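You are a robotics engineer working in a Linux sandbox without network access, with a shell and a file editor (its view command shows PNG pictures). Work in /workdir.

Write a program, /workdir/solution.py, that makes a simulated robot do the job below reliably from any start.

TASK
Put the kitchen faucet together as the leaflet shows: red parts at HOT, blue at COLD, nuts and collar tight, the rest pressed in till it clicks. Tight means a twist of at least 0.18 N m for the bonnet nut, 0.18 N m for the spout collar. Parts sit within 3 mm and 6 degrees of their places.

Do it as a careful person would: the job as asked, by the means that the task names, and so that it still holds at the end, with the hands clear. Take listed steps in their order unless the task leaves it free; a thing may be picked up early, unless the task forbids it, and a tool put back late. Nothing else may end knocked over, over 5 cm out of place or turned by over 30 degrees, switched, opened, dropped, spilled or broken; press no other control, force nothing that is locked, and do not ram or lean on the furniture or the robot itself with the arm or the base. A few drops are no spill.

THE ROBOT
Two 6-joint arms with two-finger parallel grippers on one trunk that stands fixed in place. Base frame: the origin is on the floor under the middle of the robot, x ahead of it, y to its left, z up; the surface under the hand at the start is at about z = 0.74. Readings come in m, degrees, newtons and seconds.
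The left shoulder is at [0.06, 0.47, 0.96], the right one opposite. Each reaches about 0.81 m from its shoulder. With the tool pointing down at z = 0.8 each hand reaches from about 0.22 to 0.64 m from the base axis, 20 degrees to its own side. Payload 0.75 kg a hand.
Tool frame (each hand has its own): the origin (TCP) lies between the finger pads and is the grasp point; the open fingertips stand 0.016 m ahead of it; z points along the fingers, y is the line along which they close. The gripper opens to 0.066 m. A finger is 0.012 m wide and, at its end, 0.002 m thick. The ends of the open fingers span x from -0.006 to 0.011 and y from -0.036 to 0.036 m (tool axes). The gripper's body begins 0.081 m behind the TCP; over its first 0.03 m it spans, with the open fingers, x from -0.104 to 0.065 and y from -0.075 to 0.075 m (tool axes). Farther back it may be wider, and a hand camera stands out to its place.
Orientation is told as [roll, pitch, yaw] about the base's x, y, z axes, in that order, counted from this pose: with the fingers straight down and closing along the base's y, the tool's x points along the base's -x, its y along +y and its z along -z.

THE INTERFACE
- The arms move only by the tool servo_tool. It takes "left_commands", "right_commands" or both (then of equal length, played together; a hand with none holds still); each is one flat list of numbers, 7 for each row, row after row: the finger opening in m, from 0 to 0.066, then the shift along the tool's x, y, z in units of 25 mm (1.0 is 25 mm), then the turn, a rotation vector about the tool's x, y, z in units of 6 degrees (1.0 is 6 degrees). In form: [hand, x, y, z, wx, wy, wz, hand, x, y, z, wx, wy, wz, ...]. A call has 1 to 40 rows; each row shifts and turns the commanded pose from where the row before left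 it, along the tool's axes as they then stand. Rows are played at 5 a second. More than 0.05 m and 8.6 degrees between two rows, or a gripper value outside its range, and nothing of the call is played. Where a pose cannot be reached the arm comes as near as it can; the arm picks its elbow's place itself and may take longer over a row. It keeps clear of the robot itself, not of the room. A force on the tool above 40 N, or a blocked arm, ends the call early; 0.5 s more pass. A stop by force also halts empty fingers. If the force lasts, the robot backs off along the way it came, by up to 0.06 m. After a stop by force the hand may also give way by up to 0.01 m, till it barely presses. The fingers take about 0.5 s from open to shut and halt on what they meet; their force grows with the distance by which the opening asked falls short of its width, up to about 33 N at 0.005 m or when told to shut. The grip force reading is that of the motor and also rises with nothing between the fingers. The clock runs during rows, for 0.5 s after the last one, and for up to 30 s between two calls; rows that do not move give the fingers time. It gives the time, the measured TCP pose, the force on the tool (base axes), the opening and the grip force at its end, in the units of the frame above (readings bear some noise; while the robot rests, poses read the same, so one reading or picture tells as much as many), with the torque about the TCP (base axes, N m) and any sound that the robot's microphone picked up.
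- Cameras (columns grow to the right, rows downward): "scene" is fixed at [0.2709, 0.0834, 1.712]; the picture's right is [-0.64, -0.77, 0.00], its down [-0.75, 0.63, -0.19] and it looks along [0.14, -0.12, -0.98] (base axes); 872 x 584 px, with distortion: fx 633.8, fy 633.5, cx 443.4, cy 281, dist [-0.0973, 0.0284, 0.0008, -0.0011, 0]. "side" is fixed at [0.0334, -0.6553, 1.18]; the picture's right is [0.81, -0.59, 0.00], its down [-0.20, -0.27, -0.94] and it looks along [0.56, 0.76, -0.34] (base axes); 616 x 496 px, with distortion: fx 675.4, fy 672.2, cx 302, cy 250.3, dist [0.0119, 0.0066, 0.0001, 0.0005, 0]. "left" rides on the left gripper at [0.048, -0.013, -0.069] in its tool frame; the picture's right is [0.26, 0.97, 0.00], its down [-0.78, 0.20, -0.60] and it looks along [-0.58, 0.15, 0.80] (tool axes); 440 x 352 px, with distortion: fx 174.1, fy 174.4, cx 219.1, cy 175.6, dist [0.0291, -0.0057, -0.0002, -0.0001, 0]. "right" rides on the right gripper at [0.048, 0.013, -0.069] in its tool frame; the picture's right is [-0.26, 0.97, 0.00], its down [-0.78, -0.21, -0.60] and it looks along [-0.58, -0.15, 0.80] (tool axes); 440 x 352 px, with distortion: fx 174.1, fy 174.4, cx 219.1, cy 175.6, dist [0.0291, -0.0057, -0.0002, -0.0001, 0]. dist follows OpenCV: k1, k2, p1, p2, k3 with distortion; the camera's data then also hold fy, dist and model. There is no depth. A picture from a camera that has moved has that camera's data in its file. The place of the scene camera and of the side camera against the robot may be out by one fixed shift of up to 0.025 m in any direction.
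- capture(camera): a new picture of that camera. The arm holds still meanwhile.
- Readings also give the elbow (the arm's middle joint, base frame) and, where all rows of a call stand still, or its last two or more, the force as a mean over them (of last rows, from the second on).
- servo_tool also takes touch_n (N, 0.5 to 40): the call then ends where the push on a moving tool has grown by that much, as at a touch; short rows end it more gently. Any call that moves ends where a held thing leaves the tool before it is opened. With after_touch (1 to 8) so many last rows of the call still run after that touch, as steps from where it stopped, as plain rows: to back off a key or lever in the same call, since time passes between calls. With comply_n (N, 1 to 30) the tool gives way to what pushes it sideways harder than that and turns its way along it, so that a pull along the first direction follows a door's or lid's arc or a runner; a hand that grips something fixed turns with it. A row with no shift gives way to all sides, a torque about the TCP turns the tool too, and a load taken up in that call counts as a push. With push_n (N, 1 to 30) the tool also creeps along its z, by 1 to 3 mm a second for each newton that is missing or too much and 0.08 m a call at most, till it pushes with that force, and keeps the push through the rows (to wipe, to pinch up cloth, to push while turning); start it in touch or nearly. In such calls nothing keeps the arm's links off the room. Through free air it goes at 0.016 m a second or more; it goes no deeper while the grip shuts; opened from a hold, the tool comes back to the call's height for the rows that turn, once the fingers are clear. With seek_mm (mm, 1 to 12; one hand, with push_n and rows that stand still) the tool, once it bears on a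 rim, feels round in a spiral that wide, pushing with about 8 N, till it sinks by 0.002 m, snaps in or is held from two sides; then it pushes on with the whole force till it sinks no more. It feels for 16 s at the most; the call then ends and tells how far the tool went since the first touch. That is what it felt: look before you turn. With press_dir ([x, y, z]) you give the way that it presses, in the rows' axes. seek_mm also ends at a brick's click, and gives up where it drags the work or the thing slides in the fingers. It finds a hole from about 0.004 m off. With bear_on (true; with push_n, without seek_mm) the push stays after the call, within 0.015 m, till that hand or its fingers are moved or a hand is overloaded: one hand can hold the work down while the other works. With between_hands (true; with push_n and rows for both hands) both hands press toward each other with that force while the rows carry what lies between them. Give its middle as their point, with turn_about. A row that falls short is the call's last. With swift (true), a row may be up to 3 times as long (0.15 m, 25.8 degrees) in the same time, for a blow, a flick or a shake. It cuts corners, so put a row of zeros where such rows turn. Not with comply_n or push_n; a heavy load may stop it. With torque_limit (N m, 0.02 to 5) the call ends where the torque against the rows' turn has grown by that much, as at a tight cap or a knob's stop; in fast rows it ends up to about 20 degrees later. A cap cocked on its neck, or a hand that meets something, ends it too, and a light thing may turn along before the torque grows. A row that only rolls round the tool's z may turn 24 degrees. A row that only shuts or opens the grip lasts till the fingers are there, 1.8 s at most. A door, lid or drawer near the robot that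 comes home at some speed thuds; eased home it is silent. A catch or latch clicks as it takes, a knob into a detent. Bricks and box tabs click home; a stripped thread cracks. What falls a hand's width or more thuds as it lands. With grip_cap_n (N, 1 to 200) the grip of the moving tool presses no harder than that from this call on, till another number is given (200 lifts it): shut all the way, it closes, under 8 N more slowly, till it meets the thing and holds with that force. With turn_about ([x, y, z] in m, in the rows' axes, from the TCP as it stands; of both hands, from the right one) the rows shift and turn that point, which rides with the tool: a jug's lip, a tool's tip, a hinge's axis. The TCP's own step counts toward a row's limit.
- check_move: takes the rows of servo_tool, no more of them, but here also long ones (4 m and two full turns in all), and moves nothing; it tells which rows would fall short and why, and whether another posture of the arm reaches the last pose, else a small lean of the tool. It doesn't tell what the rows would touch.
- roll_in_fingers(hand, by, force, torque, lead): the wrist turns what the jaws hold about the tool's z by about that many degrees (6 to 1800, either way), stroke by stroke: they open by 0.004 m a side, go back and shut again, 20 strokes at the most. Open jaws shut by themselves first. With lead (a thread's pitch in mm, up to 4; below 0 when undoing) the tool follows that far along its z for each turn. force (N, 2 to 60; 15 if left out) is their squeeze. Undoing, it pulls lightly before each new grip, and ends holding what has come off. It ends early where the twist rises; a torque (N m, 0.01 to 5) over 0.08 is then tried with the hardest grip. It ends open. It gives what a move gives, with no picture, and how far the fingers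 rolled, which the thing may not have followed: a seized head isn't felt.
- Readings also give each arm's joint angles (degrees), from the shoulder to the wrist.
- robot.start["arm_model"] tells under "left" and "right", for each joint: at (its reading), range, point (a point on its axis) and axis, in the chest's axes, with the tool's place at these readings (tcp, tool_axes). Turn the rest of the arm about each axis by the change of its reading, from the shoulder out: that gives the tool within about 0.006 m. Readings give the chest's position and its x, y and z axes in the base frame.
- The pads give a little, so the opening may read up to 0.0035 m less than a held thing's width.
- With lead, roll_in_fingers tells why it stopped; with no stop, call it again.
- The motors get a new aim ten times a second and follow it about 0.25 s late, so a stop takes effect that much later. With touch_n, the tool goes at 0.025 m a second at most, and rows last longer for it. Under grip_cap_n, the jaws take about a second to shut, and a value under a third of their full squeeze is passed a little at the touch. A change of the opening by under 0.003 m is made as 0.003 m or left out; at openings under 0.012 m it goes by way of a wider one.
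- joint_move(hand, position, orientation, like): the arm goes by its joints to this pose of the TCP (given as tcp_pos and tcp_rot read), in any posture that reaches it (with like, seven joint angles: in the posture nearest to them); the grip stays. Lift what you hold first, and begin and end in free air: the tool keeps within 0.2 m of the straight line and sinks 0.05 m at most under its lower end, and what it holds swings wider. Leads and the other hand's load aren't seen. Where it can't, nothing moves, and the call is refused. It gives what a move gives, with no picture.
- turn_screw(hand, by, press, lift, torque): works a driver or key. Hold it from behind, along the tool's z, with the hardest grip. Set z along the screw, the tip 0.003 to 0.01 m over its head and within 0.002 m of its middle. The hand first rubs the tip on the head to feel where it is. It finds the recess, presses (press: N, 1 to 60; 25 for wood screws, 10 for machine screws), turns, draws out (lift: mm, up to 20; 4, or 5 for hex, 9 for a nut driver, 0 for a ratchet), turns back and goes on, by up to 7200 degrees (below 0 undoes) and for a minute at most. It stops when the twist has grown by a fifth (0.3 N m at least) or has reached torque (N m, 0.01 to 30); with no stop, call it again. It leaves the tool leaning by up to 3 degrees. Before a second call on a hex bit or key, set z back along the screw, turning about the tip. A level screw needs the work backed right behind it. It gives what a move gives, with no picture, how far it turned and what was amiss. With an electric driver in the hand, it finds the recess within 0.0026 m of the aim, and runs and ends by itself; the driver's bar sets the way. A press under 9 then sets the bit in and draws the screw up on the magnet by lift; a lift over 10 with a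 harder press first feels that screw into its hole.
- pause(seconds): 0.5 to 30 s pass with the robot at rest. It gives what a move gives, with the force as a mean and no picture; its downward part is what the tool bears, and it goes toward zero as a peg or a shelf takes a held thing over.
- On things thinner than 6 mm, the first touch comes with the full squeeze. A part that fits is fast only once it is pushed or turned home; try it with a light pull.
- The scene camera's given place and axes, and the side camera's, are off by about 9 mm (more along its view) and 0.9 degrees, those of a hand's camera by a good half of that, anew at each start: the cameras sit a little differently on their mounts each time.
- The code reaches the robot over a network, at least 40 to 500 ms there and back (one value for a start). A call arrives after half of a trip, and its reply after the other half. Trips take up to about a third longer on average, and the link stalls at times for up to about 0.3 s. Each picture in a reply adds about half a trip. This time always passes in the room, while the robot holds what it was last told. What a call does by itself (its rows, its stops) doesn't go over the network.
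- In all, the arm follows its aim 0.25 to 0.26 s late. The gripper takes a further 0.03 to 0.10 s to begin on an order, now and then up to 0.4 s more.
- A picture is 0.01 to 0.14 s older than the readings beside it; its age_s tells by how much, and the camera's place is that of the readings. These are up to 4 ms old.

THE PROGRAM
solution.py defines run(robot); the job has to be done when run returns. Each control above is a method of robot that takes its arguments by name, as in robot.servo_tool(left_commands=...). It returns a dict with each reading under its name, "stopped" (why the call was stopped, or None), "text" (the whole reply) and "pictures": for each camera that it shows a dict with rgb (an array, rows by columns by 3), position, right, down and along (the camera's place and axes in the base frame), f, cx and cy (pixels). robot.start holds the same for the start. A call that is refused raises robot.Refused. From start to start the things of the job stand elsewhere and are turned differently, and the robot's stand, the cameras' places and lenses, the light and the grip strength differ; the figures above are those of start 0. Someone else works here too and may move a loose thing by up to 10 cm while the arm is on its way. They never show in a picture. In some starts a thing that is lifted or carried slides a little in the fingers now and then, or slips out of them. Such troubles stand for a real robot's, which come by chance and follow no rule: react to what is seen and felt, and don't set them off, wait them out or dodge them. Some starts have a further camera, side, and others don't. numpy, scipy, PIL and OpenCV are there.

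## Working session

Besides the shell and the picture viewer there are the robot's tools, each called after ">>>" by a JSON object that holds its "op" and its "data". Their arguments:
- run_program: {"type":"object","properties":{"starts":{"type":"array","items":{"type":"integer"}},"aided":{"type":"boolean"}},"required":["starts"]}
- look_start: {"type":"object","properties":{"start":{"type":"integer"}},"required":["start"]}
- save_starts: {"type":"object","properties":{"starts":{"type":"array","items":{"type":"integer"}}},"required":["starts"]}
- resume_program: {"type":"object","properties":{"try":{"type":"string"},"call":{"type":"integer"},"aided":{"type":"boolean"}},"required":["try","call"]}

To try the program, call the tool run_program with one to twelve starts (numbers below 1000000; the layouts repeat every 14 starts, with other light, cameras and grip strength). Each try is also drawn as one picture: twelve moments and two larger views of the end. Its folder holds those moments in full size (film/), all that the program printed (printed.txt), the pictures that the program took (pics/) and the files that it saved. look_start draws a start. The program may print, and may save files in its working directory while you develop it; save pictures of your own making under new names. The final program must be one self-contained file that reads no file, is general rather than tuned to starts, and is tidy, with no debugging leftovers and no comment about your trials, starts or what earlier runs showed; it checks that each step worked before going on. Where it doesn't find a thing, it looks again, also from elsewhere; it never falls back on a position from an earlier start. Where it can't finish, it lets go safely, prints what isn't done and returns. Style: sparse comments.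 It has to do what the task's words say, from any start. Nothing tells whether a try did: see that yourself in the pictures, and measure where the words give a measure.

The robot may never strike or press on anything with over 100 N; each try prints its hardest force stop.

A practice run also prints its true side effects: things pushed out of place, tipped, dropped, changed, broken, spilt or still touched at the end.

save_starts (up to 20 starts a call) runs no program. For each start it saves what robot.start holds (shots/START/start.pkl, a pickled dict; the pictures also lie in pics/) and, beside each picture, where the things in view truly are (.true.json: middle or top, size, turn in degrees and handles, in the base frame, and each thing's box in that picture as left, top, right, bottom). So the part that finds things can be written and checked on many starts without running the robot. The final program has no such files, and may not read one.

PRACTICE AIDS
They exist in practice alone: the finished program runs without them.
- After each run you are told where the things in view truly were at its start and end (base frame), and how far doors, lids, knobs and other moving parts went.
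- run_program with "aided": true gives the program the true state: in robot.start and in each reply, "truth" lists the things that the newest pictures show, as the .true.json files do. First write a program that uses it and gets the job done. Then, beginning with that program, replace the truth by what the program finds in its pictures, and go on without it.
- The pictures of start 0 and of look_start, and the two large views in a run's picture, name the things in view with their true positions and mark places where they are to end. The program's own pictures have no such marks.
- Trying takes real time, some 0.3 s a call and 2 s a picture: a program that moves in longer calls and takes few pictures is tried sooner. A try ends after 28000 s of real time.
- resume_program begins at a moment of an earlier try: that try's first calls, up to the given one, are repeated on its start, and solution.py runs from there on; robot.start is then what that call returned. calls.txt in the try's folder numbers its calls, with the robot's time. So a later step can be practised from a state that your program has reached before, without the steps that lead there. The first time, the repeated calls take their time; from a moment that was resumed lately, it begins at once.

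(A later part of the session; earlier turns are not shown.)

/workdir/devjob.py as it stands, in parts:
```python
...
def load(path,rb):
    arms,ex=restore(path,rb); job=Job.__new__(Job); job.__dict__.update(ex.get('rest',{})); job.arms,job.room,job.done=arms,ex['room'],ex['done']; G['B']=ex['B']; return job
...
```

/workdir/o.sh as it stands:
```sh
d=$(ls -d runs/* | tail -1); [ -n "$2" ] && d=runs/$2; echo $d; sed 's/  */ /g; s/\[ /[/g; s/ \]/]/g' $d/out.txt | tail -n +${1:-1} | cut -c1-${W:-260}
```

>>> {"op": "run_program", "data": {"starts": [40,41,42,43,44,45,46,47,48,49,50,51], "aided": true}}

```text
start 40: the program ran to its end; ended at 1006 s after 610 calls; force stops 0; side effects: none; picture: runs/027_start40/film.png
truly, at the start (base frame, m): red valve cartridge middle [0.406, 0.237, 0.772], turned -94.0 degrees; blue valve cartridge middle [0.461, 0.233, 0.772], turned -94.0 degrees; spout bushing middle [0.438, -0.242, 0.778], turned -85.0 degrees; bonnet nut middle [0.408, 0.13, 0.749], turned -92.0 degrees; bonnet nut middle [0.308, 0.009, 0.749], turned -58.0 degrees; cross handle middle [0.332, -0.084, 0.756], turned -102.0 degrees; cross handle middle [0.358, -0.189, 0.756], turned -73.0 degrees; red index button middle [0.511, 0.23, 0.76], turned -94.0 degrees; blue index button middle [0.556, 0.226, 0.76], turned -94.0 degrees; spout collar middle [0.409, -0.024, 0.752], turned -101.0 degrees; gooseneck spout middle [0.529, -0.2, 0.852], turned -85.0 degrees; cartridge board middle [0.478, 0.232, 0.749], turned -94.0 degrees; spout board middle [0.512, -0.219, 0.762], turned -85.0 degrees; faucet leaflet middle [0.727, 0.092, 0.873], turned -85.0 degrees
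truly, at the end (base frame, m): red valve cartridge middle [0.51, 0.102, 0.838], turned -109.0 degrees; blue valve cartridge middle [0.51, -0.101, 0.838], turned 174.0 degrees; spout bushing middle [0.51, -0.001, 0.829], turned -85.0 degrees; bonnet nut middle [0.51, 0.102, 0.834], turned -114.0 degrees; bonnet nut middle [0.51, -0.102, 0.834], turned -113.0 degrees; cross handle middle [0.332, -0.084, 0.756], turned -102.0 degrees; cross handle middle [0.358, -0.189, 0.756], turned -73.0 degrees; red index button middle [0.509, 0.23, 0.76], turned -94.0 degrees; blue index button middle [0.554, 0.227, 0.76], turned -94.0 degrees; spout collar middle [0.51, 0.0, 0.837], turned -112.0 degrees; gooseneck spout middle [0.529, -0.2, 0.852], turned -85.0 degrees; cartridge board middle [0.476, 0.232, 0.749], turned -94.0 degrees; spout board middle [0.512, -0.219, 0.762], turned -85.0 degrees
bonnet nut: stopped in row 4 (right hand): the held thing left the tool; the commanded pose is now the measured one
GAVE UP the right hand can't reach [ 0.02 -0.11  0.89]
done 5

start 41: the program ran to its end; ended at 1365 s after 722 calls; force stops 0; side effects: none; picture: runs/027_start41/film.png
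truly, at the start (base frame, m): red valve cartridge middle [0.351, 0.281, 0.772], turned -91.0 degrees; blue valve cartridge middle [0.406, 0.28, 0.772], turned -91.0 degrees; spout bushing middle [0.453, -0.275, 0.778], turned -79.0 degrees; bonnet nut middle [0.394, 0.17, 0.749], turned -111.0 degrees; bonnet nut middle [0.417, 0.021, 0.749], turned -85.0 degrees; cross handle middle [0.396, -0.088, 0.756], turned -85.0 degrees; cross handle middle [0.371, -0.169, 0.756], turned -102.0 degrees; red index button middle [0.456, 0.279, 0.76], turned -91.0 degrees; blue index button middle [0.501, 0.278, 0.76], turned -91.0 degrees; spout collar middle [0.332, 0.036, 0.752], turned -81.0 degrees; gooseneck spout middle [0.54, -0.224, 0.852], turned -79.0 degrees; cartridge board middle [0.424, 0.28, 0.749], turned -91.0 degrees; spout board middle [0.525, -0.246, 0.762], turned -79.0 degrees
truly, at the end (base frame, m): red valve cartridge middle [0.51, 0.101, 0.838], turned -106.0 degrees; blue valve cartridge middle [0.51, -0.102, 0.838], turned -137.0 degrees; spout bushing middle [0.51, 0.0, 0.829], turned -82.0 degrees; bonnet nut middle [0.51, 0.101, 0.834], turned -113.0 degrees; bonnet nut middle [0.51, -0.102, 0.834], turned -60.0 degrees; cross handle middle [0.396, -0.088, 0.756], turned -85.0 degrees; cross handle middle [0.371, -0.169, 0.756], turned -102.0 degrees; red index button middle [0.455, 0.279, 0.76], turned -91.0 degrees; blue index button middle [0.5, 0.278, 0.76], turned -91.0 degrees; spout collar middle [0.51, 0.0, 0.837], turned -71.0 degrees; gooseneck spout middle [0.455, 0.0, 0.918], turned -90.0 degrees; cartridge board middle [0.423, 0.28, 0.749], turned -91.0 degrees; spout board middle [0.514, -0.251, 0.762], turned -79.0 degrees
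cross handle: no free way for the left hand to [-0.13 -0.07  0.81]
cross handle: no free way for the left hand to [-0.13 -0.07  0.81]
cross handle: no free way for the left hand to [-0.13 -0.07  0.81]
cross handle: no free way for the left hand to [-0.13 -0.07  0.81]
cross handle: no free way for the left hand to [-0.13 -0.07  0.81]
cross handle: no free way for the left hand to [-0.13 -0.07  0.81]
GAVE UP gave up on the cross handle
done 7

start 42: the program ran to its end; ended at 1281 s after 716 calls; force stops 6, the hardest at 63 N; side effects: none; picture: runs/027_start42/film.png
truly, at the start (base frame, m): red valve cartridge middle [0.429, 0.197, 0.772], turned -62.0 degrees; blue valve cartridge middle [0.478, 0.223, 0.772], turned -62.0 degrees; spout bushing middle [0.423, -0.247, 0.778], turned -91.0 degrees; bonnet nut middle [0.29, 0.197, 0.749], turned -89.0 degrees; bonnet nut middle [0.347, 0.052, 0.749], turned -88.0 degrees; cross handle middle [0.415, 0.003, 0.756], turned -98.0 degrees; cross handle middle [0.362, -0.123, 0.756], turned -56.0 degrees; red index button middle [0.522, 0.247, 0.76], turned -62.0 degrees; blue index button middle [0.562, 0.268, 0.76], turned -62.0 degrees; spout collar middle [0.289, -0.029, 0.752], turned -75.0 degrees; gooseneck spout middle [0.518, -0.215, 0.852], turned -91.0 degrees; cartridge board middle [0.493, 0.232, 0.749], turned -62.0 degrees; spout board middle [0.499, -0.232, 0.762], turned -91.0 degrees
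truly, at the end (base frame, m): red valve cartridge middle [0.51, 0.101, 0.838], turned -77.0 degrees; blue valve cartridge middle [0.51, -0.101, 0.838], turned -150.0 degrees; spout bushing middle [0.51, 0.0, 0.829], turned -122.0 degrees; bonnet nut middle [0.51, 0.102, 0.834], turned -91.0 degrees; bonnet nut middle [0.51, -0.102, 0.834], turned -140.0 degrees; cross handle middle [0.415, 0.003, 0.756], turned -98.0 degrees; cross handle middle [0.362, -0.123, 0.756], turned -56.0 degrees; red index button middle [0.522, 0.247, 0.76], turned -62.0 degrees; blue index button middle [0.561, 0.268, 0.76], turned -62.0 degrees; spout collar middle [0.51, 0.0, 0.837], turned -43.0 degrees; gooseneck spout middle [0.455, 0.003, 0.918], turned -93.0 degrees; spout board middle [0.499, -0.233, 0.762], turned -92.0 degrees; cartridge board middle [0.493, 0.232, 0.749], turned -62.0 degrees
spout collar: the left hand can't reach [-0.22 -0.03  0.77]
cross handle: stopped in row 16 (left hand): the force on the tool passed its limit at 63 N (the readings are from after the stop); the commanded pose is now the measured one
cross handle: stopped in row 11 (left hand): the force on the tool passed its limit at 55 N (the readings are from after the stop); the commanded pose is now the measured one
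cross handle: stopped in row 9 (left hand): the force on the tool passed its limit at 42 N (the readings are from after the stop); the commanded pose is now the measured one
cross handle: stopped in row 9 (left hand): the force on the tool passed its limit at 61 N (the readings are from after the stop); the commanded pose is now the measured one
cross handle: stopped in row 11 (left hand): the force on the tool passed its limit at 51 N (the readings are from after the stop); the commanded pose is now the measured one
cross handle: stopped in row 8 (left hand): the force on the tool passed its limit at 40 N (the readings are from after the stop); the commanded pose is now the measured one
GAVE UP gave up on the cross handle
done 7

start 43: the program ran to its end; ended at 1339 s after 863 calls; force stops 0; side effects: none; picture: runs/027_start43/film.png
truly, at the start (base frame, m): red valve cartridge middle [0.406, 0.26, 0.772], turned -98.0 degrees; blue valve cartridge middle [0.46, 0.252, 0.772], turned -98.0 degrees; spout bushing middle [0.406, -0.261, 0.778], turned -86.0 degrees; bonnet nut middle [0.423, 0.142, 0.749], turned -104.0 degrees; bonnet nut middle [0.35, 0.131, 0.749], turned -80.0 degrees; cross handle middle [0.34, -0.067, 0.756], turned -70.0 degrees; cross handle middle [0.332, -0.157, 0.756], turned -89.0 degrees; red index button middle [0.51, 0.245, 0.76], turned -98.0 degrees; blue index button middle [0.554, 0.239, 0.76], turned -98.0 degrees; spout collar middle [0.331, 0.022, 0.752], turned -85.0 degrees; gooseneck spout middle [0.498, -0.221, 0.852], turned -86.0 degrees; cartridge board middle [0.477, 0.25, 0.749], turned -98.0 degrees; spout board middle [0.48, -0.24, 0.762], turned -86.0 degrees
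truly, at the end (base frame, m): red valve cartridge middle [0.51, 0.101, 0.838], turned -117.0 degrees; blue valve cartridge middle [0.51, -0.102, 0.838], turned -160.0 degrees; spout bushing middle [0.51, 0.0, 0.829], turned -117.0 degrees; bonnet nut middle [0.51, 0.101, 0.834], turned -137.0 degrees; bonnet nut middle [0.51, -0.102, 0.834], turned -129.0 degrees; cross handle middle [0.51, 0.101, 0.866], turned -91.0 degrees; cross handle middle [0.51, -0.102, 0.866], turned -90.0 degrees; red index button middle [0.51, 0.101, 0.885], turned -113.0 degrees; blue index button middle [0.51, -0.102, 0.885], turned -155.0 degrees; spout collar middle [0.51, 0.0, 0.837], turned -92.0 degrees; gooseneck spout middle [0.455, 0.001, 0.918], turned -91.0 degrees; spout board middle [0.476, -0.242, 0.762], turned -86.0 degrees; cartridge board middle [0.477, 0.248, 0.749], turned -98.0 degrees
done 11

start 44: the program ran to its end; ended at 1791 s after 1089 calls; force stops 0; side effects: none; picture: runs/027_start44/film.png
truly, at the start (base frame, m): red valve cartridge middle [0.419, 0.249, 0.772], turned -89.0 degrees; blue valve cartridge middle [0.474, 0.25, 0.772], turned -89.0 degrees; spout bushing middle [0.426, -0.229, 0.778], turned -97.0 degrees; bonnet nut middle [0.338, 0.261, 0.749], turned -81.0 degrees; bonnet nut middle [0.293, 0.109, 0.749], turned -53.0 degrees; cross handle middle [0.384, -0.084, 0.756], turned -115.0 degrees; cross handle middle [0.343, -0.204, 0.756], turned -58.0 degrees; red index button middle [0.524, 0.251, 0.76], turned -89.0 degrees; blue index button middle [0.569, 0.252, 0.76], turned -89.0 degrees; spout collar middle [0.319, 0.038, 0.752], turned -105.0 degrees; gooseneck spout middle [0.524, -0.207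, 0.852], turned -97.0 degrees; cartridge board middle [0.492, 0.251, 0.749], turned -89.0 degrees; spout board middle [0.504, -0.223, 0.762], turned -97.0 degrees
truly, at the end (base frame, m): red valve cartridge middle [0.51, 0.101, 0.838], turned -90.0 degrees; blue valve cartridge middle [0.51, -0.102, 0.838], turned -180.0 degrees; spout bushing middle [0.51, 0.0, 0.829], turned -80.0 degrees; bonnet nut middle [0.51, 0.102, 0.834], turned -110.0 degrees; bonnet nut middle [0.51, -0.102, 0.834], turned -132.0 degrees; cross handle middle [0.51, 0.102, 0.866], turned 180.0 degrees; cross handle middle [0.51, -0.102, 0.866], turned -90.0 degrees; red index button middle [0.51, 0.102, 0.885], turned -89.0 degrees; blue index button middle [0.51, -0.102, 0.885], turned -164.0 degrees; spout collar middle [0.51, 0.0, 0.837], turned -144.0 degrees; gooseneck spout middle [0.456, 0.001, 0.918], turned -91.0 degrees; cartridge board middle [0.491, 0.251, 0.749], turned -89.0 degrees; spout board middle [0.499, -0.224, 0.762], turned -97.0 degrees
spout collar: the spout collar won't go in
cross handle: the left hand can't reach [-0.13 -0.08  0.79]
done 11

start 45: the program ran to its end; ended at 1550 s after 949 calls; force stops 0; side effects: none; picture: runs/027_start45/film.png
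truly, at the start (base frame, m): red valve cartridge middle [0.41, 0.219, 0.772], turned -72.0 degrees; blue valve cartridge middle [0.462, 0.237, 0.772], turned -72.0 degrees; spout bushing middle [0.404, -0.241, 0.778], turned -82.0 degrees; bonnet nut middle [0.325, 0.196, 0.749], turned -73.0 degrees; bonnet nut middle [0.409, 0.023, 0.749], turned -86.0 degrees; cross handle middle [0.304, -0.079, 0.756], turned -53.0 degrees; cross handle middle [0.314, -0.226, 0.756], turned -61.0 degrees; red index button middle [0.509, 0.252, 0.76], turned -72.0 degrees; blue index button middle [0.552, 0.266, 0.76], turned -72.0 degrees; spout collar middle [0.419, 0.088, 0.752], turned -67.0 degrees; gooseneck spout middle [0.493, -0.195, 0.852], turned -82.0 degrees; spout board middle [0.477, -0.215, 0.762], turned -82.0 degrees; cartridge board middle [0.478, 0.242, 0.749], turned -72.0 degrees
truly, at the end (base frame, m): red valve cartridge middle [0.51, 0.101, 0.838], turned -89.0 degrees; blue valve cartridge middle [0.51, -0.102, 0.838], turned -178.0 degrees; spout bushing middle [0.51, 0.0, 0.829], turned -110.0 degrees; bonnet nut middle [0.51, 0.101, 0.834], turned -68.0 degrees; bonnet nut middle [0.51, -0.102, 0.834], turned -131.0 degrees; cross handle middle [0.51, 0.101, 0.866], turned 3.0 degrees; cross handle middle [0.51, -0.102, 0.866], turned -90.0 degrees; red index button middle [0.51, 0.101, 0.885], turned -87.0 degrees; blue index button middle [0.51, -0.102, 0.885], turned -132.0 degrees; spout collar middle [0.51, 0.0, 0.837], turned -121.0 degrees; gooseneck spout middle [0.455, -0.004, 0.918], turned -86.0 degrees; spout board middle [0.472, -0.218, 0.762], turned -83.0 degrees; cartridge board middle [0.478, 0.243, 0.749], turned -72.0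 degrees
done 11

start 46: the program ran to its end; ended at 1497 s after 950 calls; force stops 0; side effects: none; picture: runs/027_start46/film.png
truly, at the start (base frame, m): red valve cartridge middle [0.427, 0.263, 0.772], turned -92.0 degrees; blue valve cartridge middle [0.482, 0.261, 0.772], turned -92.0 degrees; spout bushing middle [0.4, -0.285, 0.778], turned -77.0 degrees; bonnet nut middle [0.355, 0.243, 0.749], turned -87.0 degrees; bonnet nut middle [0.275, 0.027, 0.749], turned -88.0 degrees; cross handle middle [0.384, -0.053, 0.756], turned -113.0 degrees; cross handle middle [0.319, -0.234, 0.756], turned -56.0 degrees; red index button middle [0.531, 0.259, 0.76], turned -92.0 degrees; blue index button middle [0.576, 0.257, 0.76], turned -92.0 degrees; spout collar middle [0.421, 0.155, 0.752], turned -89.0 degrees; gooseneck spout middle [0.485, -0.231, 0.852], turned -77.0 degrees; cartridge board middle [0.499, 0.26, 0.749], turned -92.0 degrees; spout board middle [0.471, -0.253, 0.762], turned -77.0 degrees
truly, at the end (base frame, m): red valve cartridge middle [0.51, 0.101, 0.838], turned -108.0 degrees; blue valve cartridge middle [0.51, -0.102, 0.838], turned -137.0 degrees; spout bushing middle [0.51, 0.0, 0.829], turned -67.0 degrees; bonnet nut middle [0.51, 0.102, 0.834], turned -105.0 degrees; bonnet nut middle [0.51, -0.102, 0.834], turned -128.0 degrees; cross handle middle [0.51, 0.102, 0.866], turned -88.0 degrees; cross handle middle [0.51, -0.102, 0.866], turned -91.0 degrees; red index button middle [0.51, 0.102, 0.885], turned -121.0 degrees; blue index button middle [0.51, -0.102, 0.885], turned -165.0 degrees; spout collar middle [0.51, 0.0, 0.837], turned -116.0 degrees; gooseneck spout middle [0.455,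 -0.003, 0.918], turned -87.0 degrees; spout board middle [0.469, -0.254, 0.762], turned -78.0 degrees; cartridge board middle [0.497, 0.26, 0.749], turned -92.0 degrees
bonnet nut: the right hand can't reach [-0.24  0.03  0.76]
blue button: no free way for the left hand to [-0.17  0.01  0.79]
blue button: the blue button sits askew in the fingers
done 11

start 47: the program ran to its end; ended at 1536 s after 813 calls; force stops 1, the hardest at 40 N; side effects: none; picture: runs/027_start47/film.png
truly, at the start (base frame, m): red valve cartridge middle [0.399, 0.231, 0.772], turned -84.0 degrees; blue valve cartridge middle [0.453, 0.236, 0.772], turned -84.0 degrees; spout bushing middle [0.397, -0.25, 0.778], turned -88.0 degrees; bonnet nut middle [0.309, 0.246, 0.749], turned -77.0 degrees; bonnet nut middle [0.314, 0.146, 0.749], turned -72.0 degrees; cross handle middle [0.413, 0.045, 0.756], turned -101.0 degrees; cross handle middle [0.358, -0.063, 0.756], turned -107.0 degrees; red index button middle [0.503, 0.241, 0.76], turned -84.0 degrees; blue index button middle [0.548, 0.246, 0.76], turned -84.0 degrees; spout collar middle [0.331, 0.059, 0.752], turned -89.0 degrees; gooseneck spout middle [0.49, -0.212, 0.852], turned -88.0 degrees; spout board middle [0.473, -0.231, 0.762], turned -88.0 degrees; cartridge board middle [0.471, 0.238, 0.749], turned -84.0 degrees
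truly, at the end (base frame, m): red valve cartridge middle [0.51, 0.102, 0.838], turned -93.0 degrees; blue valve cartridge middle [0.51, -0.101, 0.838], turned -130.0 degrees; spout bushing middle [0.51, 0.0, 0.829], turned -94.0 degrees; bonnet nut middle [0.51, 0.102, 0.834], turned -61.0 degrees; bonnet nut middle [0.51, -0.102, 0.834], turned -135.0 degrees; cross handle middle [0.51, 0.102, 0.866], turned -177.0 degrees; cross handle middle [0.51, -0.102, 0.866], turned -179.0 degrees; red index button middle [0.51, 0.102, 0.885], turned -98.0 degrees; blue index button middle [0.51, -0.102, 0.885], turned -161.0 degrees; spout collar middle [0.51, 0.0, 0.837], turned -121.0 degrees; gooseneck spout middle [0.455, 0.0, 0.918], turned -90.0 degrees; spout board middle [0.47, -0.232, 0.762], turned -90.0 degrees; cartridge board middle [0.469, 0.239, 0.749], turned -84.0 degrees
spout collar: stopped in row 8 (right hand): the arm was blocked (hand on something outside); the commanded pose is now the measured one
bonnet nut: stopped in row 4 (left hand): the force on the tool passed its limit at 40 N (the readings are from after the stop); the commanded pose is now the measured one
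done 11

start 48: the program ran to its end; ended at 1667 s after 851 calls; force stops 0; side effects: none; picture: runs/027_start48/film.png
truly, at the start (base frame, m): red valve cartridge middle [0.424, 0.25, 0.772], turned -96.0 degrees; blue valve cartridge middle [0.479, 0.244, 0.772], turned -96.0 degrees; spout bushing middle [0.451, -0.301, 0.778], turned -69.0 degrees; bonnet nut middle [0.43, 0.135, 0.749], turned -101.0 degrees; bonnet nut middle [0.29, 0.086, 0.749], turned -59.0 degrees; cross handle middle [0.371, -0.064, 0.756], turned -94.0 degrees; cross handle middle [0.338, -0.18, 0.756], turned -34.0 degrees; red index button middle [0.529, 0.238, 0.76], turned -96.0 degrees; blue index button middle [0.574, 0.234, 0.76], turned -96.0 degrees; spout collar middle [0.41, 0.062, 0.752], turned -65.0 degrees; gooseneck spout middle [0.528, -0.236, 0.852], turned -69.0 degrees; spout board middle [0.517, -0.259, 0.762], turned -69.0 degrees; cartridge board middle [0.496, 0.242, 0.749], turned -96.0 degrees
truly, at the end (base frame, m): red valve cartridge middle [0.51, 0.102, 0.838], turned -111.0 degrees; blue valve cartridge middle [0.51, -0.102, 0.838], turned -143.0 degrees; spout bushing middle [0.51, 0.0, 0.829], turned -64.0 degrees; bonnet nut middle [0.51, 0.102, 0.834], turned -150.0 degrees; bonnet nut middle [0.51, -0.102, 0.834], turned -85.0 degrees; cross handle middle [0.51, 0.102, 0.866], turned 3.0 degrees; cross handle middle [0.51, -0.102, 0.866], turned 0.0 degrees; red index button middle [0.51, 0.102, 0.885], turned -112.0 degrees; blue index button middle [0.51, -0.102, 0.885], turned -142.0 degrees; spout collar middle [0.51, 0.0, 0.837], turned -93.0 degrees; gooseneck spout middle [0.455, 0.0, 0.918], turned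 -90.0 degrees; cartridge board middle [0.496, 0.242, 0.749], turned -96.0 degrees; spout board middle [0.515, -0.26, 0.762], turned -70.0 degrees
spout collar: the spout collar isn't in its place
cross handle: the cross handle sits askew in the fingers
done 11

start 49: the program ran to its end; ended at 1379 s after 716 calls; force stops 0; side effects: none; picture: runs/027_start49/film.png
truly, at the start (base frame, m): red valve cartridge middle [0.416, 0.275, 0.772], turned -102.0 degrees; blue valve cartridge middle [0.47, 0.264, 0.772], turned -102.0 degrees; spout bushing middle [0.399, -0.24, 0.778], turned -97.0 degrees; bonnet nut middle [0.396, 0.153, 0.749], turned -125.0 degrees; bonnet nut middle [0.39, 0.073, 0.749], turned -67.0 degrees; cross handle middle [0.378, -0.045, 0.756], turned -78.0 degrees; cross handle middle [0.307, -0.146, 0.756], turned -65.0 degrees; red index button middle [0.519, 0.254, 0.76], turned -102.0 degrees; blue index button middle [0.563, 0.245, 0.76], turned -102.0 degrees; spout collar middle [0.297, -0.029, 0.752], turned -119.0 degrees; gooseneck spout middle [0.497, -0.218, 0.852], turned -97.0 degrees; spout board middle [0.477, -0.234, 0.762], turned -97.0 degrees; cartridge board middle [0.487, 0.26, 0.749], turned -102.0 degrees
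truly, at the end (base frame, m): red valve cartridge middle [0.51, 0.102, 0.838], turned -56.0 degrees; blue valve cartridge middle [0.509, -0.102, 0.838], turned -150.0 degrees; spout bushing middle [0.51, 0.0, 0.829], turned -64.0 degrees; bonnet nut middle [0.51, 0.102, 0.834], turned -98.0 degrees; bonnet nut middle [0.51, -0.102, 0.834], turned -84.0 degrees; cross handle middle [0.378, -0.045, 0.756], turned -78.0 degrees; cross handle middle [0.307, -0.146, 0.756], turned -65.0 degrees; red index button middle [0.518, 0.254, 0.76], turned -102.0 degrees; blue index button middle [0.562, 0.245, 0.76], turned -102.0 degrees; spout collar middle [0.51, 0.0, 0.837], turned -111.0 degrees; gooseneck spout middle [0.455, 0.0, 0.918], turned -90.0 degrees; spout board middle [0.473, -0.236, 0.762], turned -97.0 degrees; cartridge board middle [0.486, 0.261, 0.749], turned -102.0 degrees
cross handle: no free way for the left hand to [-0.14 -0.04  0.81]
cross handle: no free way for the left hand to [-0.14 -0.04  0.81]
cross handle: no free way for the left hand to [-0.14 -0.04  0.81]
cross handle: no free way for the left hand to [-0.14 -0.04  0.81]
cross handle: no free way for the left hand to [-0.14 -0.04  0.81]
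cross handle: no free way for the left hand to [-0.14 -0.04  0.81]
GAVE UP gave up on the cross handle
done 7

start 50: the program ran to its end; ended at 1509 s after 823 calls; force stops 0; side effects: faucet button1 is still touched; picture: runs/027_start50/film.png
truly, at the start (base frame, m): red valve cartridge middle [0.415, 0.28, 0.772], turned -89.0 degrees; blue valve cartridge middle [0.47, 0.281, 0.772], turned -89.0 degrees; spout bushing middle [0.345, -0.274, 0.778], turned -92.0 degrees; bonnet nut middle [0.349, 0.188, 0.749], turned -97.0 degrees; bonnet nut middle [0.29, 0.046, 0.749], turned -72.0 degrees; cross handle middle [0.416, 0.013, 0.756], turned -74.0 degrees; cross handle middle [0.307, -0.061, 0.756], turned -65.0 degrees; red index button middle [0.52, 0.282, 0.76], turned -89.0 degrees; blue index button middle [0.565, 0.283, 0.76], turned -89.0 degrees; spout collar middle [0.396, 0.118, 0.752], turned -66.0 degrees; gooseneck spout middle [0.441, -0.243, 0.852], turned -92.0 degrees; spout board middle [0.422, -0.261, 0.762], turned -92.0 degrees; cartridge board middle [0.487, 0.281, 0.749], turned -89.0 degrees
truly, at the end (base frame, m): red valve cartridge middle [0.51, 0.102, 0.838], turned -104.0 degrees; blue valve cartridge middle [0.51, -0.102, 0.838], turned -152.0 degrees; spout bushing middle [0.51, 0.0, 0.829], turned -61.0 degrees; bonnet nut middle [0.51, 0.101, 0.834], turned -101.0 degrees; bonnet nut middle [0.51, -0.102, 0.834], turned -80.0 degrees; cross handle middle [0.51, 0.101, 0.866], turned -87.0 degrees; cross handle middle [0.51, -0.102, 0.866], turned -90.0 degrees; red index button middle [0.51, 0.101, 0.885], turned -134.0 degrees; blue index button middle [0.556, 0.285, 1.001], turned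 -89.0 degrees; spout collar middle [0.51, 0.0, 0.837], turned -73.0 degrees; gooseneck spout middle [0.455, -0.002, 0.918], turned -88.0 degrees; cartridge board middle [0.489, 0.281, 0.749], turned -89.0 degrees; wall plate middle [0.803, 0.438, 0.957], turned -89.0 degrees; wall plate middle [0.803, 0.438, 0.951], turned -90.0 degrees; spout board middle [0.421, -0.261, 0.762], turned -92.0 degrees; wall plate middle [0.802, 0.532, 0.957], turned -93.0 degrees
spout: the spout is out of reach
blue button: no free way for the left hand to [-0.17  0.01  0.79]
blue button: no free way for the left hand to [-0.17  0.01  0.79]
blue button: no free way for the left hand to [-0.17  0.01  0.79]
blue button: no free way for the left hand to [-0.17  0.01  0.79]
blue button: no free way for the left hand to [-0.17  0.01  0.79]
blue button: no free way for the left hand to [-0.17  0.01  0.79]
GAVE UP gave up on the blue button
no free way for the left hand to [-0.17  0.01  0.79]
done 10

start 51: the program ran to its end; ended at 1315 s after 736 calls; force stops 0; side effects: none; picture: runs/027_start51/film.png
truly, at the start (base frame, m): red valve cartridge middle [0.416, 0.257, 0.772], turned -92.0 degrees; blue valve cartridge middle [0.47, 0.255, 0.772], turned -92.0 degrees; spout bushing middle [0.4, -0.236, 0.778], turned -85.0 degrees; bonnet nut middle [0.427, 0.128, 0.749], turned -73.0 degrees; bonnet nut middle [0.337, 0.136, 0.749], turned -77.0 degrees; cross handle middle [0.342, -0.071, 0.756], turned -118.0 degrees; cross handle middle [0.3, -0.219, 0.756], turned -69.0 degrees; red index button middle [0.52, 0.252, 0.76], turned -92.0 degrees; blue index button middle [0.565, 0.251, 0.76], turned -92.0 degrees; spout collar middle [0.405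, 0.016, 0.752], turned -69.0 degrees; gooseneck spout middle [0.491, -0.194, 0.852], turned -85.0 degrees; cartridge board middle [0.488, 0.254, 0.749], turned -92.0 degrees; spout board middle [0.474, -0.213, 0.762], turned -85.0 degrees; faucet leaflet middle [0.715, 0.017, 0.873], turned -89.0 degrees
truly, at the end (base frame, m): red valve cartridge middle [0.51, 0.102, 0.838], turned -108.0 degrees; blue valve cartridge middle [0.51, -0.102, 0.838], turned 162.0 degrees; spout bushing middle [0.51, 0.0, 0.829], turned -26.0 degrees; bonnet nut middle [0.51, -0.102, 0.834], turned 136.0 degrees; bonnet nut middle [0.51, 0.102, 0.834], turned -72.0 degrees; cross handle middle [0.342, -0.071, 0.756], turned -118.0 degrees; cross handle middle [0.3, -0.219, 0.756], turned -69.0 degrees; red index button middle [0.52, 0.252, 0.76], turned -92.0 degrees; blue index button middle [0.565, 0.25, 0.76], turned -92.0 degrees; spout collar middle [0.51, 0.0, 0.837], turned -89.0 degrees; gooseneck spout middle [0.455, 0.0, 0.918], turned -90.0 degrees; spout board middle [0.473, -0.216, 0.762], turned -87.0 degrees; cartridge board middle [0.488, 0.254, 0.749], turned -92.0 degrees
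cross handle: no free way for the left hand to [-0.17 -0.06  0.81]
cross handle: no free way for the left hand to [-0.17 -0.06  0.81]
cross handle: no free way for the left hand to [-0.17 -0.06  0.81]
cross handle: no free way for the left hand to [-0.17 -0.06  0.81]
cross handle: no free way for the left hand to [-0.17 -0.06  0.81]
cross handle: no free way for the left hand to [-0.17 -0.06  0.81]
GAVE UP gave up on the cross handle
done 7
```

```bash
cd /workdir && python tev.py 027 | cut -c1-190; tail -8 /tmp/mem.log; grep -A1 -E "^[0-9:]+$" /tmp/mem.log | grep Mem | awk '{print $3}' | sort -n | tail -1
```

```text
027_start40
  605 997.1 stopped: stopped in row 4 (right hand): the held thing left the tool; the commanded pose is now the measured one heard: None
027_start41
  119 257.3 wall plate [0.803, 0.438, 0.951] -> [0.651, 0.623, 0.951] tilt 0 yaw -90.0 -94.0 near 0.44
  119 257.3 wall plate [0.803, 0.438, 0.957] -> [0.651, 0.622, 0.957] tilt 0 yaw -89.0 -93.0 near 0.44
  404 750.2 wall plate [0.651, 0.622, 0.957] -> [0.803, 0.438, 0.951] tilt 0 yaw -93.0 -90.0 near 0.45
  404 750.2 wall plate [0.651, 0.622, 0.957] -> [0.803, 0.438, 0.957] tilt 0 yaw -93.0 -89.0 near 0.45
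027_start42
  695 1211.8 stopped: stopped in row 16 (left hand): the force on the tool passed its limit at 63 N (the readings are from after the stop); the commanded pose is now the me heard: None
  698 1224.2 stopped: stopped in row 11 (left hand): the force on the tool passed its limit at 55 N (the readings are from after the stop); the commanded pose is now the me heard: None
  701 1236.2 stopped: stopped in row 9 (left hand): the force on the tool passed its limit at 42 N (the readings are from after the stop); the commanded pose is now the mea heard: None
  704 1248.1 stopped: stopped in row 9 (left hand): the force on the tool passed its limit at 61 N (the readings are from after the stop); the commanded pose is now the mea heard: None
  707 1260.5 stopped: stopped in row 11 (left hand): the force on the tool passed its limit at 51 N (the readings are from after the stop); the commanded pose is now the me heard: None
  710 1272.5 stopped: stopped in row 8 (left hand): the force on the tool passed its limit at 40 N (the readings are from after the stop); the commanded pose is now the mea heard: None
027_start43
027_start44
027_start45
027_start46
027_start47
  159 324.6 stopped: stopped in row 8 (right hand): the arm was blocked (hand on something outside); the commanded pose is now the measured one heard: None
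  445 856.2 stopped: stopped in row 4 (left hand): the force on the tool passed its limit at 40 N (the readings are from after the stop); the commanded pose is now the mea heard: None
027_start48
  145 313.4 spout collar [0.41, 0.062, 0.752] -> [0.361, 0.119, 0.752] tilt 0 yaw -65.0 -68.0 near 0.08
  146 None spout collar [0.361, 0.119, 0.752] -> [0.349, 0.134, 0.752] tilt 0 yaw -68.0 -70.0 near 0.10
027_start49
027_start50
  40 118.0 gooseneck spout [0.441, -0.243, 0.852] -> [0.454, -0.286, 0.85] tilt 3 yaw -92.0 -47.0 near 0.10
027_start51
22:42:16
Mem:            3984         382        3005          13         835        3601
  RSS %CPU COMMAND
14152  0.5 /process_api --firecracker-init --addr 0.0.0.0:2024 --max-ws-buffer-size 32768 --block-local-connec
 4240  0.0 sh -c while true; do date +%T; free -m | sed -n 2p; ps -eo rss,pcpu,args --sort=-rss | head -6 | cu
 3976  0.0 ps -eo rss,pcpu,args --sort=-rss
 3492  0.0 bash /dev/fd/3
2491
```

```bash
cd /workdir && W=200 sh o.sh 1 027_start40 | grep -B12 -A12 "TROUBLE" | cut -c1-200; echo; W=200 sh o.sh 1 027_start48 | grep -B3 -A3 "TROUBLE Lost" | cut -c1-200
```

```text
489 t802 strokes right 0.0 [99. -1.]
499 t822 stroke 12 13 10 8 9 r F[7.3 7.8 5.5] Mz 0.09 w 34.4
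508 t837 stroke 10 12 7 11 12 r F[4.8 3.2 7.2] Mz 0.12 w 34.8
516 t851 stroke 8 12 10 10 11 r F[2.8 3.2 0.2] Mz 0.11 w 34.8
526 t868 stroke 15 12 12 10 9 r F[17.3 13.3 -0.8] Mz 0.09 w 34.8
536 t884 stroke 8 10 13 12 10 r F[13.2 12.0 -0.8] Mz 0.10 w 36.6
546 t900 stroke 11 14 13 11 11 r F[0.5 0.0 -0.1] Mz 0.11 w 37.4
556 t915 stroke 9 8 12 15 10 r F[11.0 8.4 -0.1] Mz 0.10 w 34.8
566 t932 stroke 12 12 9 10 12 r F[10.0 8.0 0.2] Mz 0.12 w 34.8
576 t948 stroke 4 14 11 12 11 r F[16.5 13.4 -0.4] Mz 0.11 w 34.8
586 t965 stroke 7 3 11 12 12 r F[15.5 13.2 -0.4] Mz 0.12 w 34.8
596 t981 stroke 3 2 9 11 12 r F[16.4 14.3 0.4] Mz 0.12 w 34.8
605 t997 TROUBLE Trouble stopped in row 4 (right hand): the held thing left the tool; the commanded pose is now the measured one
606 t998 GAVE UP the right hand can't reach [0.02 -0.11 0.89]
607 t1006 stroke 9 22 42 9 r F[21.4 16.0 0.2] Mz 0.09 w 33.7
FINAL spout bushing | true-est [0.1 -1.2 0.0] yaw 5 tilt 0
FINAL red cartridge | true-est [0.0 0.2 0.0] yaw -19 tilt 0
FINAL blue cartridge | true-est [0.2 0.4 0.0] yaw 264 tilt 0
FINAL spout collar | true-est [0.1 -0.2 0.3] yaw -22 tilt 0
FINAL bonnet nut | true-est [0.0 0.2 0.0] yaw -24 tilt 0
FINAL bonnet nut | true-est [0.2 -0.6 0.0] yaw -23 tilt 0
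FINAL spout | true-est [75.6 -195.2 -67.0] yaw 5 tilt 1
FINAL cross handle | true-est [-177.8 -186.0 -109.7] yaw -12 tilt 0
FINAL cross handle | true-est [-151.7 -87.8 -109.7] yaw 17 tilt 0
FINAL red button | true-est [-1.1 128.2 -124.3] yaw -4 tilt 0

144 t305 CHECK blue cartridge reg[0.2 -0.1 -0.1] rise -0.4 q 0.67 yaw -45.0 | true-est [-0.4 -0.2 0.0] yaw -53 tilt 0
144 t305 STEP 3 spout collar cpu 72
144 t305 pick right spout collar [-100.0 62.3 740.3] az 30 lean 35 strain 1.5
146 t313 TROUBLE Lost the spout collar isn't in its place
180 t398 stock 16 pics: cartridge board [-12.5 241.3 740.5], spout board [7.9 -257.6 740.4], spout [73.7 -215.0 741.9], bonnet nut [-219.7 86.1 740.1], bonnet nut [-79.2 134.8 740.2], spout collar [-1
180 t398 TRUTH red valve cartridge [0.3 102.2 838.0] t0, blue valve cartridge [-0.4 -101.8 838.0] t0, spout bushing [0.4 0.2 829.0] t0, bonnet nut [-79.8 135.0 749.0] t0, bonnet nut [-219.7 85.8 749.0
180 t398 pick right spout collar [-161.0 134.2 740.3] az 60 lean 35 strain 1.0
```

```bash
cd /workdir && W=200 sh o.sh 1 027_start50 | sed -n '1,8p' | cut -c1-330; W=200 sh o.sh 1 027_start50 | sed -n '/STEP 6/,/STEP 7/p' | grep -v push | cut -c1-330;  python - <<'E'
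import pickle
L=pickle.load(open('/workdir/runs/027_start50/log.pkl','rb')); old=None
for n,name,k,r in L:
    t=[(x['centre'],x['yaw'],x['tilt']) for x in r.get('truth') or [] if x['name'] in('gooseneck spout','spout board')]
    if len(t)==2 and t!=old and n<700: print(n,name,r.get('time'),r.get('right_tcp_pos'),r.get('right_tcp_rot'),t); old=t
E
```

```text
runs/027_start50
39 t84 stock 16 pics: cartridge board [-22.0 281.0 740.6], spout board [-87.5 -260.4 740.6], spout [20.7 334.2 742.0], bonnet nut [-220.0 46.4 740.2], bonnet nut [-160.2 187.5 740.4], spout collar [-1
39 t84 B [-509.8 -0.0 0.0] -0.0
39 t84 STEP 0 spout bushing cpu 61
39 t84 pick right spout bushing [-164.9 -273.8 764.0] az 30 lean 0 strain 1.7
41 t118 locate reg- q 0.50 s 49 alt [1.6 0.7] d [-1.0 -1.9 0.0] | true-est [1.1 0.6 -0.1] yaw -2 tilt 0
43 t120 locate reg- q 0.46 s 45 alt [] d [0.1 0.1 -0.0] | true-est [1.0 0.4 -0.1] yaw -2 tilt 0
46 t123 locate reg- q 0.46 s 46 alt [] d [0.1 -0.1 -0.0] | true-est [0.9 0.5 -0.2] yaw -2 tilt 0
601 t1084 STEP 6 spout cpu 106
601 t1084 TROUBLE Lost the spout is out of reach
635 t1163 stock 16 pics: cartridge board [-21.1 281.6 740.2], spout board [-88.6 -261.5 740.2], spout [-13.0 -244.0 741.9], cross handle [-93.5 13.1 740.0], cross handle [-202.2 -61.2 740.3], red butt
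635 t1163 TRUTH red valve cartridge [0.3 101.7 838.0] t0, blue valve cartridge [0.2 -102.3 838.0] t0, spout bushing [0.2 -1.3 829.0] t0, bonnet nut [0.3 100.7 834.0] t0, bonnet nut [0.2 -102.3 834.0] 
635 t1163 pick right spout [-13.0 -244.0 741.9] az 129 lean 46 strain 3.4
637 t1200 locate reg[-0.0 -0.5 0.8] q 0.49 s 67 alt [3.7 2.5 4.0] d [-1.1 -0.1 -1.1] | true-est [-0.8 -3.0 -2.8] yaw 43 tilt 3
639 t1203 locate reg[-0.6 0.2 -0.0] q 0.47 s 43 alt [] d [0.8 -0.5 0.2] | true-est [-1.8 -3.0 -2.8] yaw 43 tilt 3
641 t1205 locate reg[-0.2 0.0 0.0] q 0.52 s 41 alt [] d [0.3 -0.3 -0.2] | true-est [-2.2 -3.0 -2.8] yaw 43 tilt 3
642 t1207 grip r F[2.9 0.2 -0.4] Mz 0.07 w 17.2 33.3 
646 t1212 inspect reg[0.2 0.0 0.1] q 0.54 s 48 d [-0.3 0.2 0.7 -0.0 0.1 0.1] w 17.2 foot[-11.8 -142.4 -32.9] tilt[-1.9 -1.9] yaw 38.0 | true-est [-1.8 -2.7 -3.1] yaw 43 tilt 3
650 t1221 inspect reg[0.2 0.6 -0.2] q 0.57 s 177 d [0.8 -0.1 -0.3 0.5 -0.1 0.3] w 17.2 foot[1.6 -2.3 28.6] tilt[0.0 0.2] yaw -0.4 | true-est [0.9 -0.0 2.4] yaw 5 tilt 1
654 t1225 inspect reg[-0.2 0.1 -0.0] q 0.59 s 186 d [0.1 0.2 -0.2 -1.0 0.0 -1.2] w 17.2 foot[-0.2 -0.1 19.2] tilt[-0.4 0.4] yaw 1.7 | true-est [0.6 0.7 2.8] yaw 6 tilt 1
660 t1231 inspect reg[-0.2 0.1 0.0] q 0.53 s 166 d [-0.2 -0.1 0.1 0.4 -0.2 0.5] w 17.2 foot[0.9 -0.1 19.6] tilt[0.1 0.2] yaw 0.3 | true-est [1.7 0.7 2.4] yaw 5 tilt 1
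665 t1236 inspect reg[-0.1 0.0 -0.0] q 0.59 s 183 d [-0.2 -0.0 0.3 -0.5 0.2 -0.6] w 17.2 foot[-0.4 0.4 20.2] tilt[0.1 0.3] yaw 1.1 | true-est [1.9 0.2 2.8] yaw 5 tilt 1
669 t1242 inspect reg[-0.1 0.1 0.0] q 0.41 s 128 d [-1.8 -0.1 0.0 0.5 0.5 0.6] w 17.2 foot[0.7 3.0 -16.7] tilt[-0.4 0.5] yaw -0.7 | true-est [1.0 -0.4 0.7] yaw 3 tilt 3
676 t1249 inspect reg[-0.1 -0.0 0.0] q 0.44 s 138 d [1.6 0.1 -0.4 -0.4 -0.9 -0.6] w 17.2 foot[-0.3 -0.1 -26.0] tilt[-0.3 -1.0] yaw 0.5 | true-est [1.0 -1.2 1.0] yaw 3 tilt 1
682 t1255 inspect reg[-0.1 0.0 0.1] q 0.46 s 143 d [-0.6 0.0 -0.7 0.4 -0.2 -0.1] w 17.2 foot[0.4 -0.4 -24.7] tilt[-0.8 -0.9] yaw 0.4 | true-est [0.3 -1.9 -0.3] yaw 3 tilt 1
693 t1272 CHECK spout reg- rise -2.1 q 0.60 yaw 0.3 | true-est [1.7 -0.3 0.0] yaw 2 tilt 0
693 t1272 STEP 7 cross handle cpu 152
1 joint_move 1.6 [0.3288, -0.128, 1.0387] [-1.1, 0.9, 0.3] [([0.441, -0.243, 0.852], -92.0, 1), ([0.422, -0.261, 0.762], -92.0, 0)]
40 servo_tool 118.0 [0.3521, -0.2741, 0.8291] [-1.0, 1.7, 29.3] [([0.454, -0.286, 0.85], -47.0, 3), ([0.421, -0.262, 0.762], -92.0, 0)]
642 servo_tool 1206.8 [0.4962, -0.2524, 0.8372] [0.5, -45.8, 128.8] [([0.454, -0.286, 0.85], -47.0, 2), ([0.421, -0.261, 0.762], -92.0, 0)]
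643 servo_tool 1208.5 [0.4962, -0.2525, 0.854] [1.0, -45.9, 128.5] [([0.454, -0.286, 0.867], -47.0, 2), ([0.42, -0.261, 0.762], -92.0, 0)]
644 servo_tool 1210.4 [0.4974, -0.2522, 0.8766] [0.6, -45.6, 128.8] [([0.455, -0.286, 0.89], -47.0, 3), ([0.421, -0.261, 0.762], -92.0, 0)]
645 servo_tool 1212.3 [0.4972, -0.2525, 0.8973] [0.7, -45.4, 128.5] [([0.454, -0.285, 0.911], -47.0, 3), ([0.421, -0.261, 0.762], -92.0, 0)]
646 capture None None None [([0.455, -0.285, 0.911], -47.0, 3), ([0.421, -0.261, 0.762], -92.0, 0)]
647 servo_tool 1218.3 [0.5105, -0.0074, 0.9546] [2.8, -42.6, 88.9] [([0.456, -0.007, 0.975], -85.0, 1), ([0.421, -0.261, 0.762], -92.0, 0)]
651 servo_tool 1223.9 [0.5082, -0.0046, 0.9475] [2.3, -42.5, 89.7] [([0.454, -0.005, 0.967], -84.0, 1), ([0.421, -0.261, 0.762], -92.0, 0)]
652 servo_tool 1225.0 [0.5083, -0.0046, 0.9452] [2.5, -42.4, 89.6] [([0.454, -0.005, 0.965], -84.0, 1), ([0.421, -0.261, 0.762], -92.0, 0)]
655 servo_tool 1227.4 [0.5102, -0.003, 0.9476] [2.7, -42.7, 88.9] [([0.456, -0.003, 0.968], -85.0, 0), ([0.421, -0.261, 0.762], -92.0, 0)]
656 servo_tool 1228.7 [0.5101, -0.0037, 0.9462] [2.9, -42.6, 88.8] [([0.456, -0.003, 0.967], -85.0, 1), ([0.421, -0.261, 0.762], -92.0, 0)]
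657 servo_tool 1229.8 [0.5102, -0.0044, 0.9465] [2.9, -42.6, 88.7] [([0.457, -0.004, 0.967], -85.0, 1), ([0.421, -0.261, 0.762], -92.0, 0)]
658 servo_tool 1231.0 [0.5099, -0.0049, 0.946] [3.0, -42.5, 88.5] [([0.456, -0.004, 0.967], -85.0, 1), ([0.421, -0.261, 0.762], -92.0, 0)]
659 capture None None None [([0.456, -0.004, 0.966], -85.0, 1), ([0.421, -0.261, 0.762], -92.0, 0)]
661 servo_tool 1233.3 [0.51, -0.0052, 0.9456] [3.1, -42.5, 88.4] [([0.456, -0.005, 0.966], -85.0, 1), ([0.421, -0.261, 0.762], -92.0, 0)]
663 servo_tool 1235.5 [0.5086, -0.0048, 0.9462] [3.1, -42.5, 88.4] [([0.455, -0.004, 0.967], -85.0, 1), ([0.421, -0.261, 0.762], -92.0, 0)]
666 servo_tool 1238.5 [0.5093, -0.0052, 0.9361] [2.7, -42.5, 88.0] [([0.456, -0.004, 0.956], -86.0, 1), ([0.421, -0.261, 0.762], -92.0, 0)]
667 servo_tool 1242.0 [0.5077, -0.0025, 0.9082] [2.4, -43.0, 88.2] [([0.455, 0.0, 0.928], -87.0, 3), ([0.421, -0.261, 0.762], -92.0, 0)]
670 servo_tool 1244.8 [0.5069, -0.0032, 0.9042] [2.2, -43.7, 89.1] [([0.454, -0.001, 0.924], -86.0, 2), ([0.421, -0.261, 0.762], -92.0, 0)]
671 servo_tool 1245.9 [0.5068, -0.0037, 0.904] [2.5, -43.7, 88.8] [([0.454, -0.002, 0.923], -86.0, 1), ([0.421, -0.261, 0.762], -92.0, 0)]
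672 servo_tool 1247.0 [0.5068, -0.0039, 0.9034] [2.5, -43.8, 89.0] [([0.454, -0.003, 0.923], -86.0, 1), ([0.421, -0.261, 0.762], -92.0, 0)]
673 servo_tool 1248.2 [0.5068, -0.0049, 0.9013] [2.6, -43.7, 88.8] [([0.454, -0.003, 0.921], -86.0, 1), ([0.421, -0.261, 0.762], -92.0, 0)]
674 servo_tool 1249.2 [0.5069, -0.0062, 0.9002] [3.0, -43.7, 88.3] [([0.454, -0.004, 0.919], -87.0, 1), ([0.421, -0.261, 0.762], -92.0, 0)]
680 servo_tool 1254.9 [0.5069, -0.0064, 0.9006] [2.8, -43.5, 88.4] [([0.454, -0.004, 0.92], -87.0, 1), ([0.421, -0.261, 0.762], -92.0, 0)]
682 capture None None None [([0.454, -0.005, 0.92], -87.0, 1), ([0.421, -0.261, 0.762], -92.0, 0)]
683 servo_tool 1257.5 [0.5076, -0.0067, 0.9007] [3.6, -42.0, 87.5] [([0.454, -0.004, 0.92], -88.0, 1), ([0.421, -0.261, 0.762], -92.0, 0)]
684 servo_tool 1258.8 [0.5076, -0.0066, 0.8995] [3.8, -41.9, 87.5] [([0.454, -0.004, 0.919], -88.0, 1), ([0.421, -0.261, 0.762], -92.0, 0)]
686 servo_tool 1261.4 [0.5076, -0.0068, 0.8992] [3.9, -42.1, 87.6] [([0.454, -0.004, 0.918], -88.0, 1), ([0.421, -0.261, 0.762], -92.0, 0)]
687 servo_tool 1262.7 [0.5076, -0.0068, 0.8992] [4.2, -42.1, 87.5] [([0.455, -0.004, 0.918], -88.0, 1), ([0.421, -0.261, 0.762], -92.0, 0)]
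690 servo_tool 1267.8 [0.5082, -0.0064, 0.8975] [4.2, -42.2, 87.0] [([0.455, -0.004, 0.917], -88.0, 1), ([0.421, -0.261, 0.762], -92.0, 0)]
691 servo_tool 1269.8 [0.5076, -0.0062, 0.8979] [4.3, -42.1, 87.1] [([0.455, -0.002, 0.918], -88.0, 0), ([0.421, -0.261, 0.762], -92.0, 0)]
```

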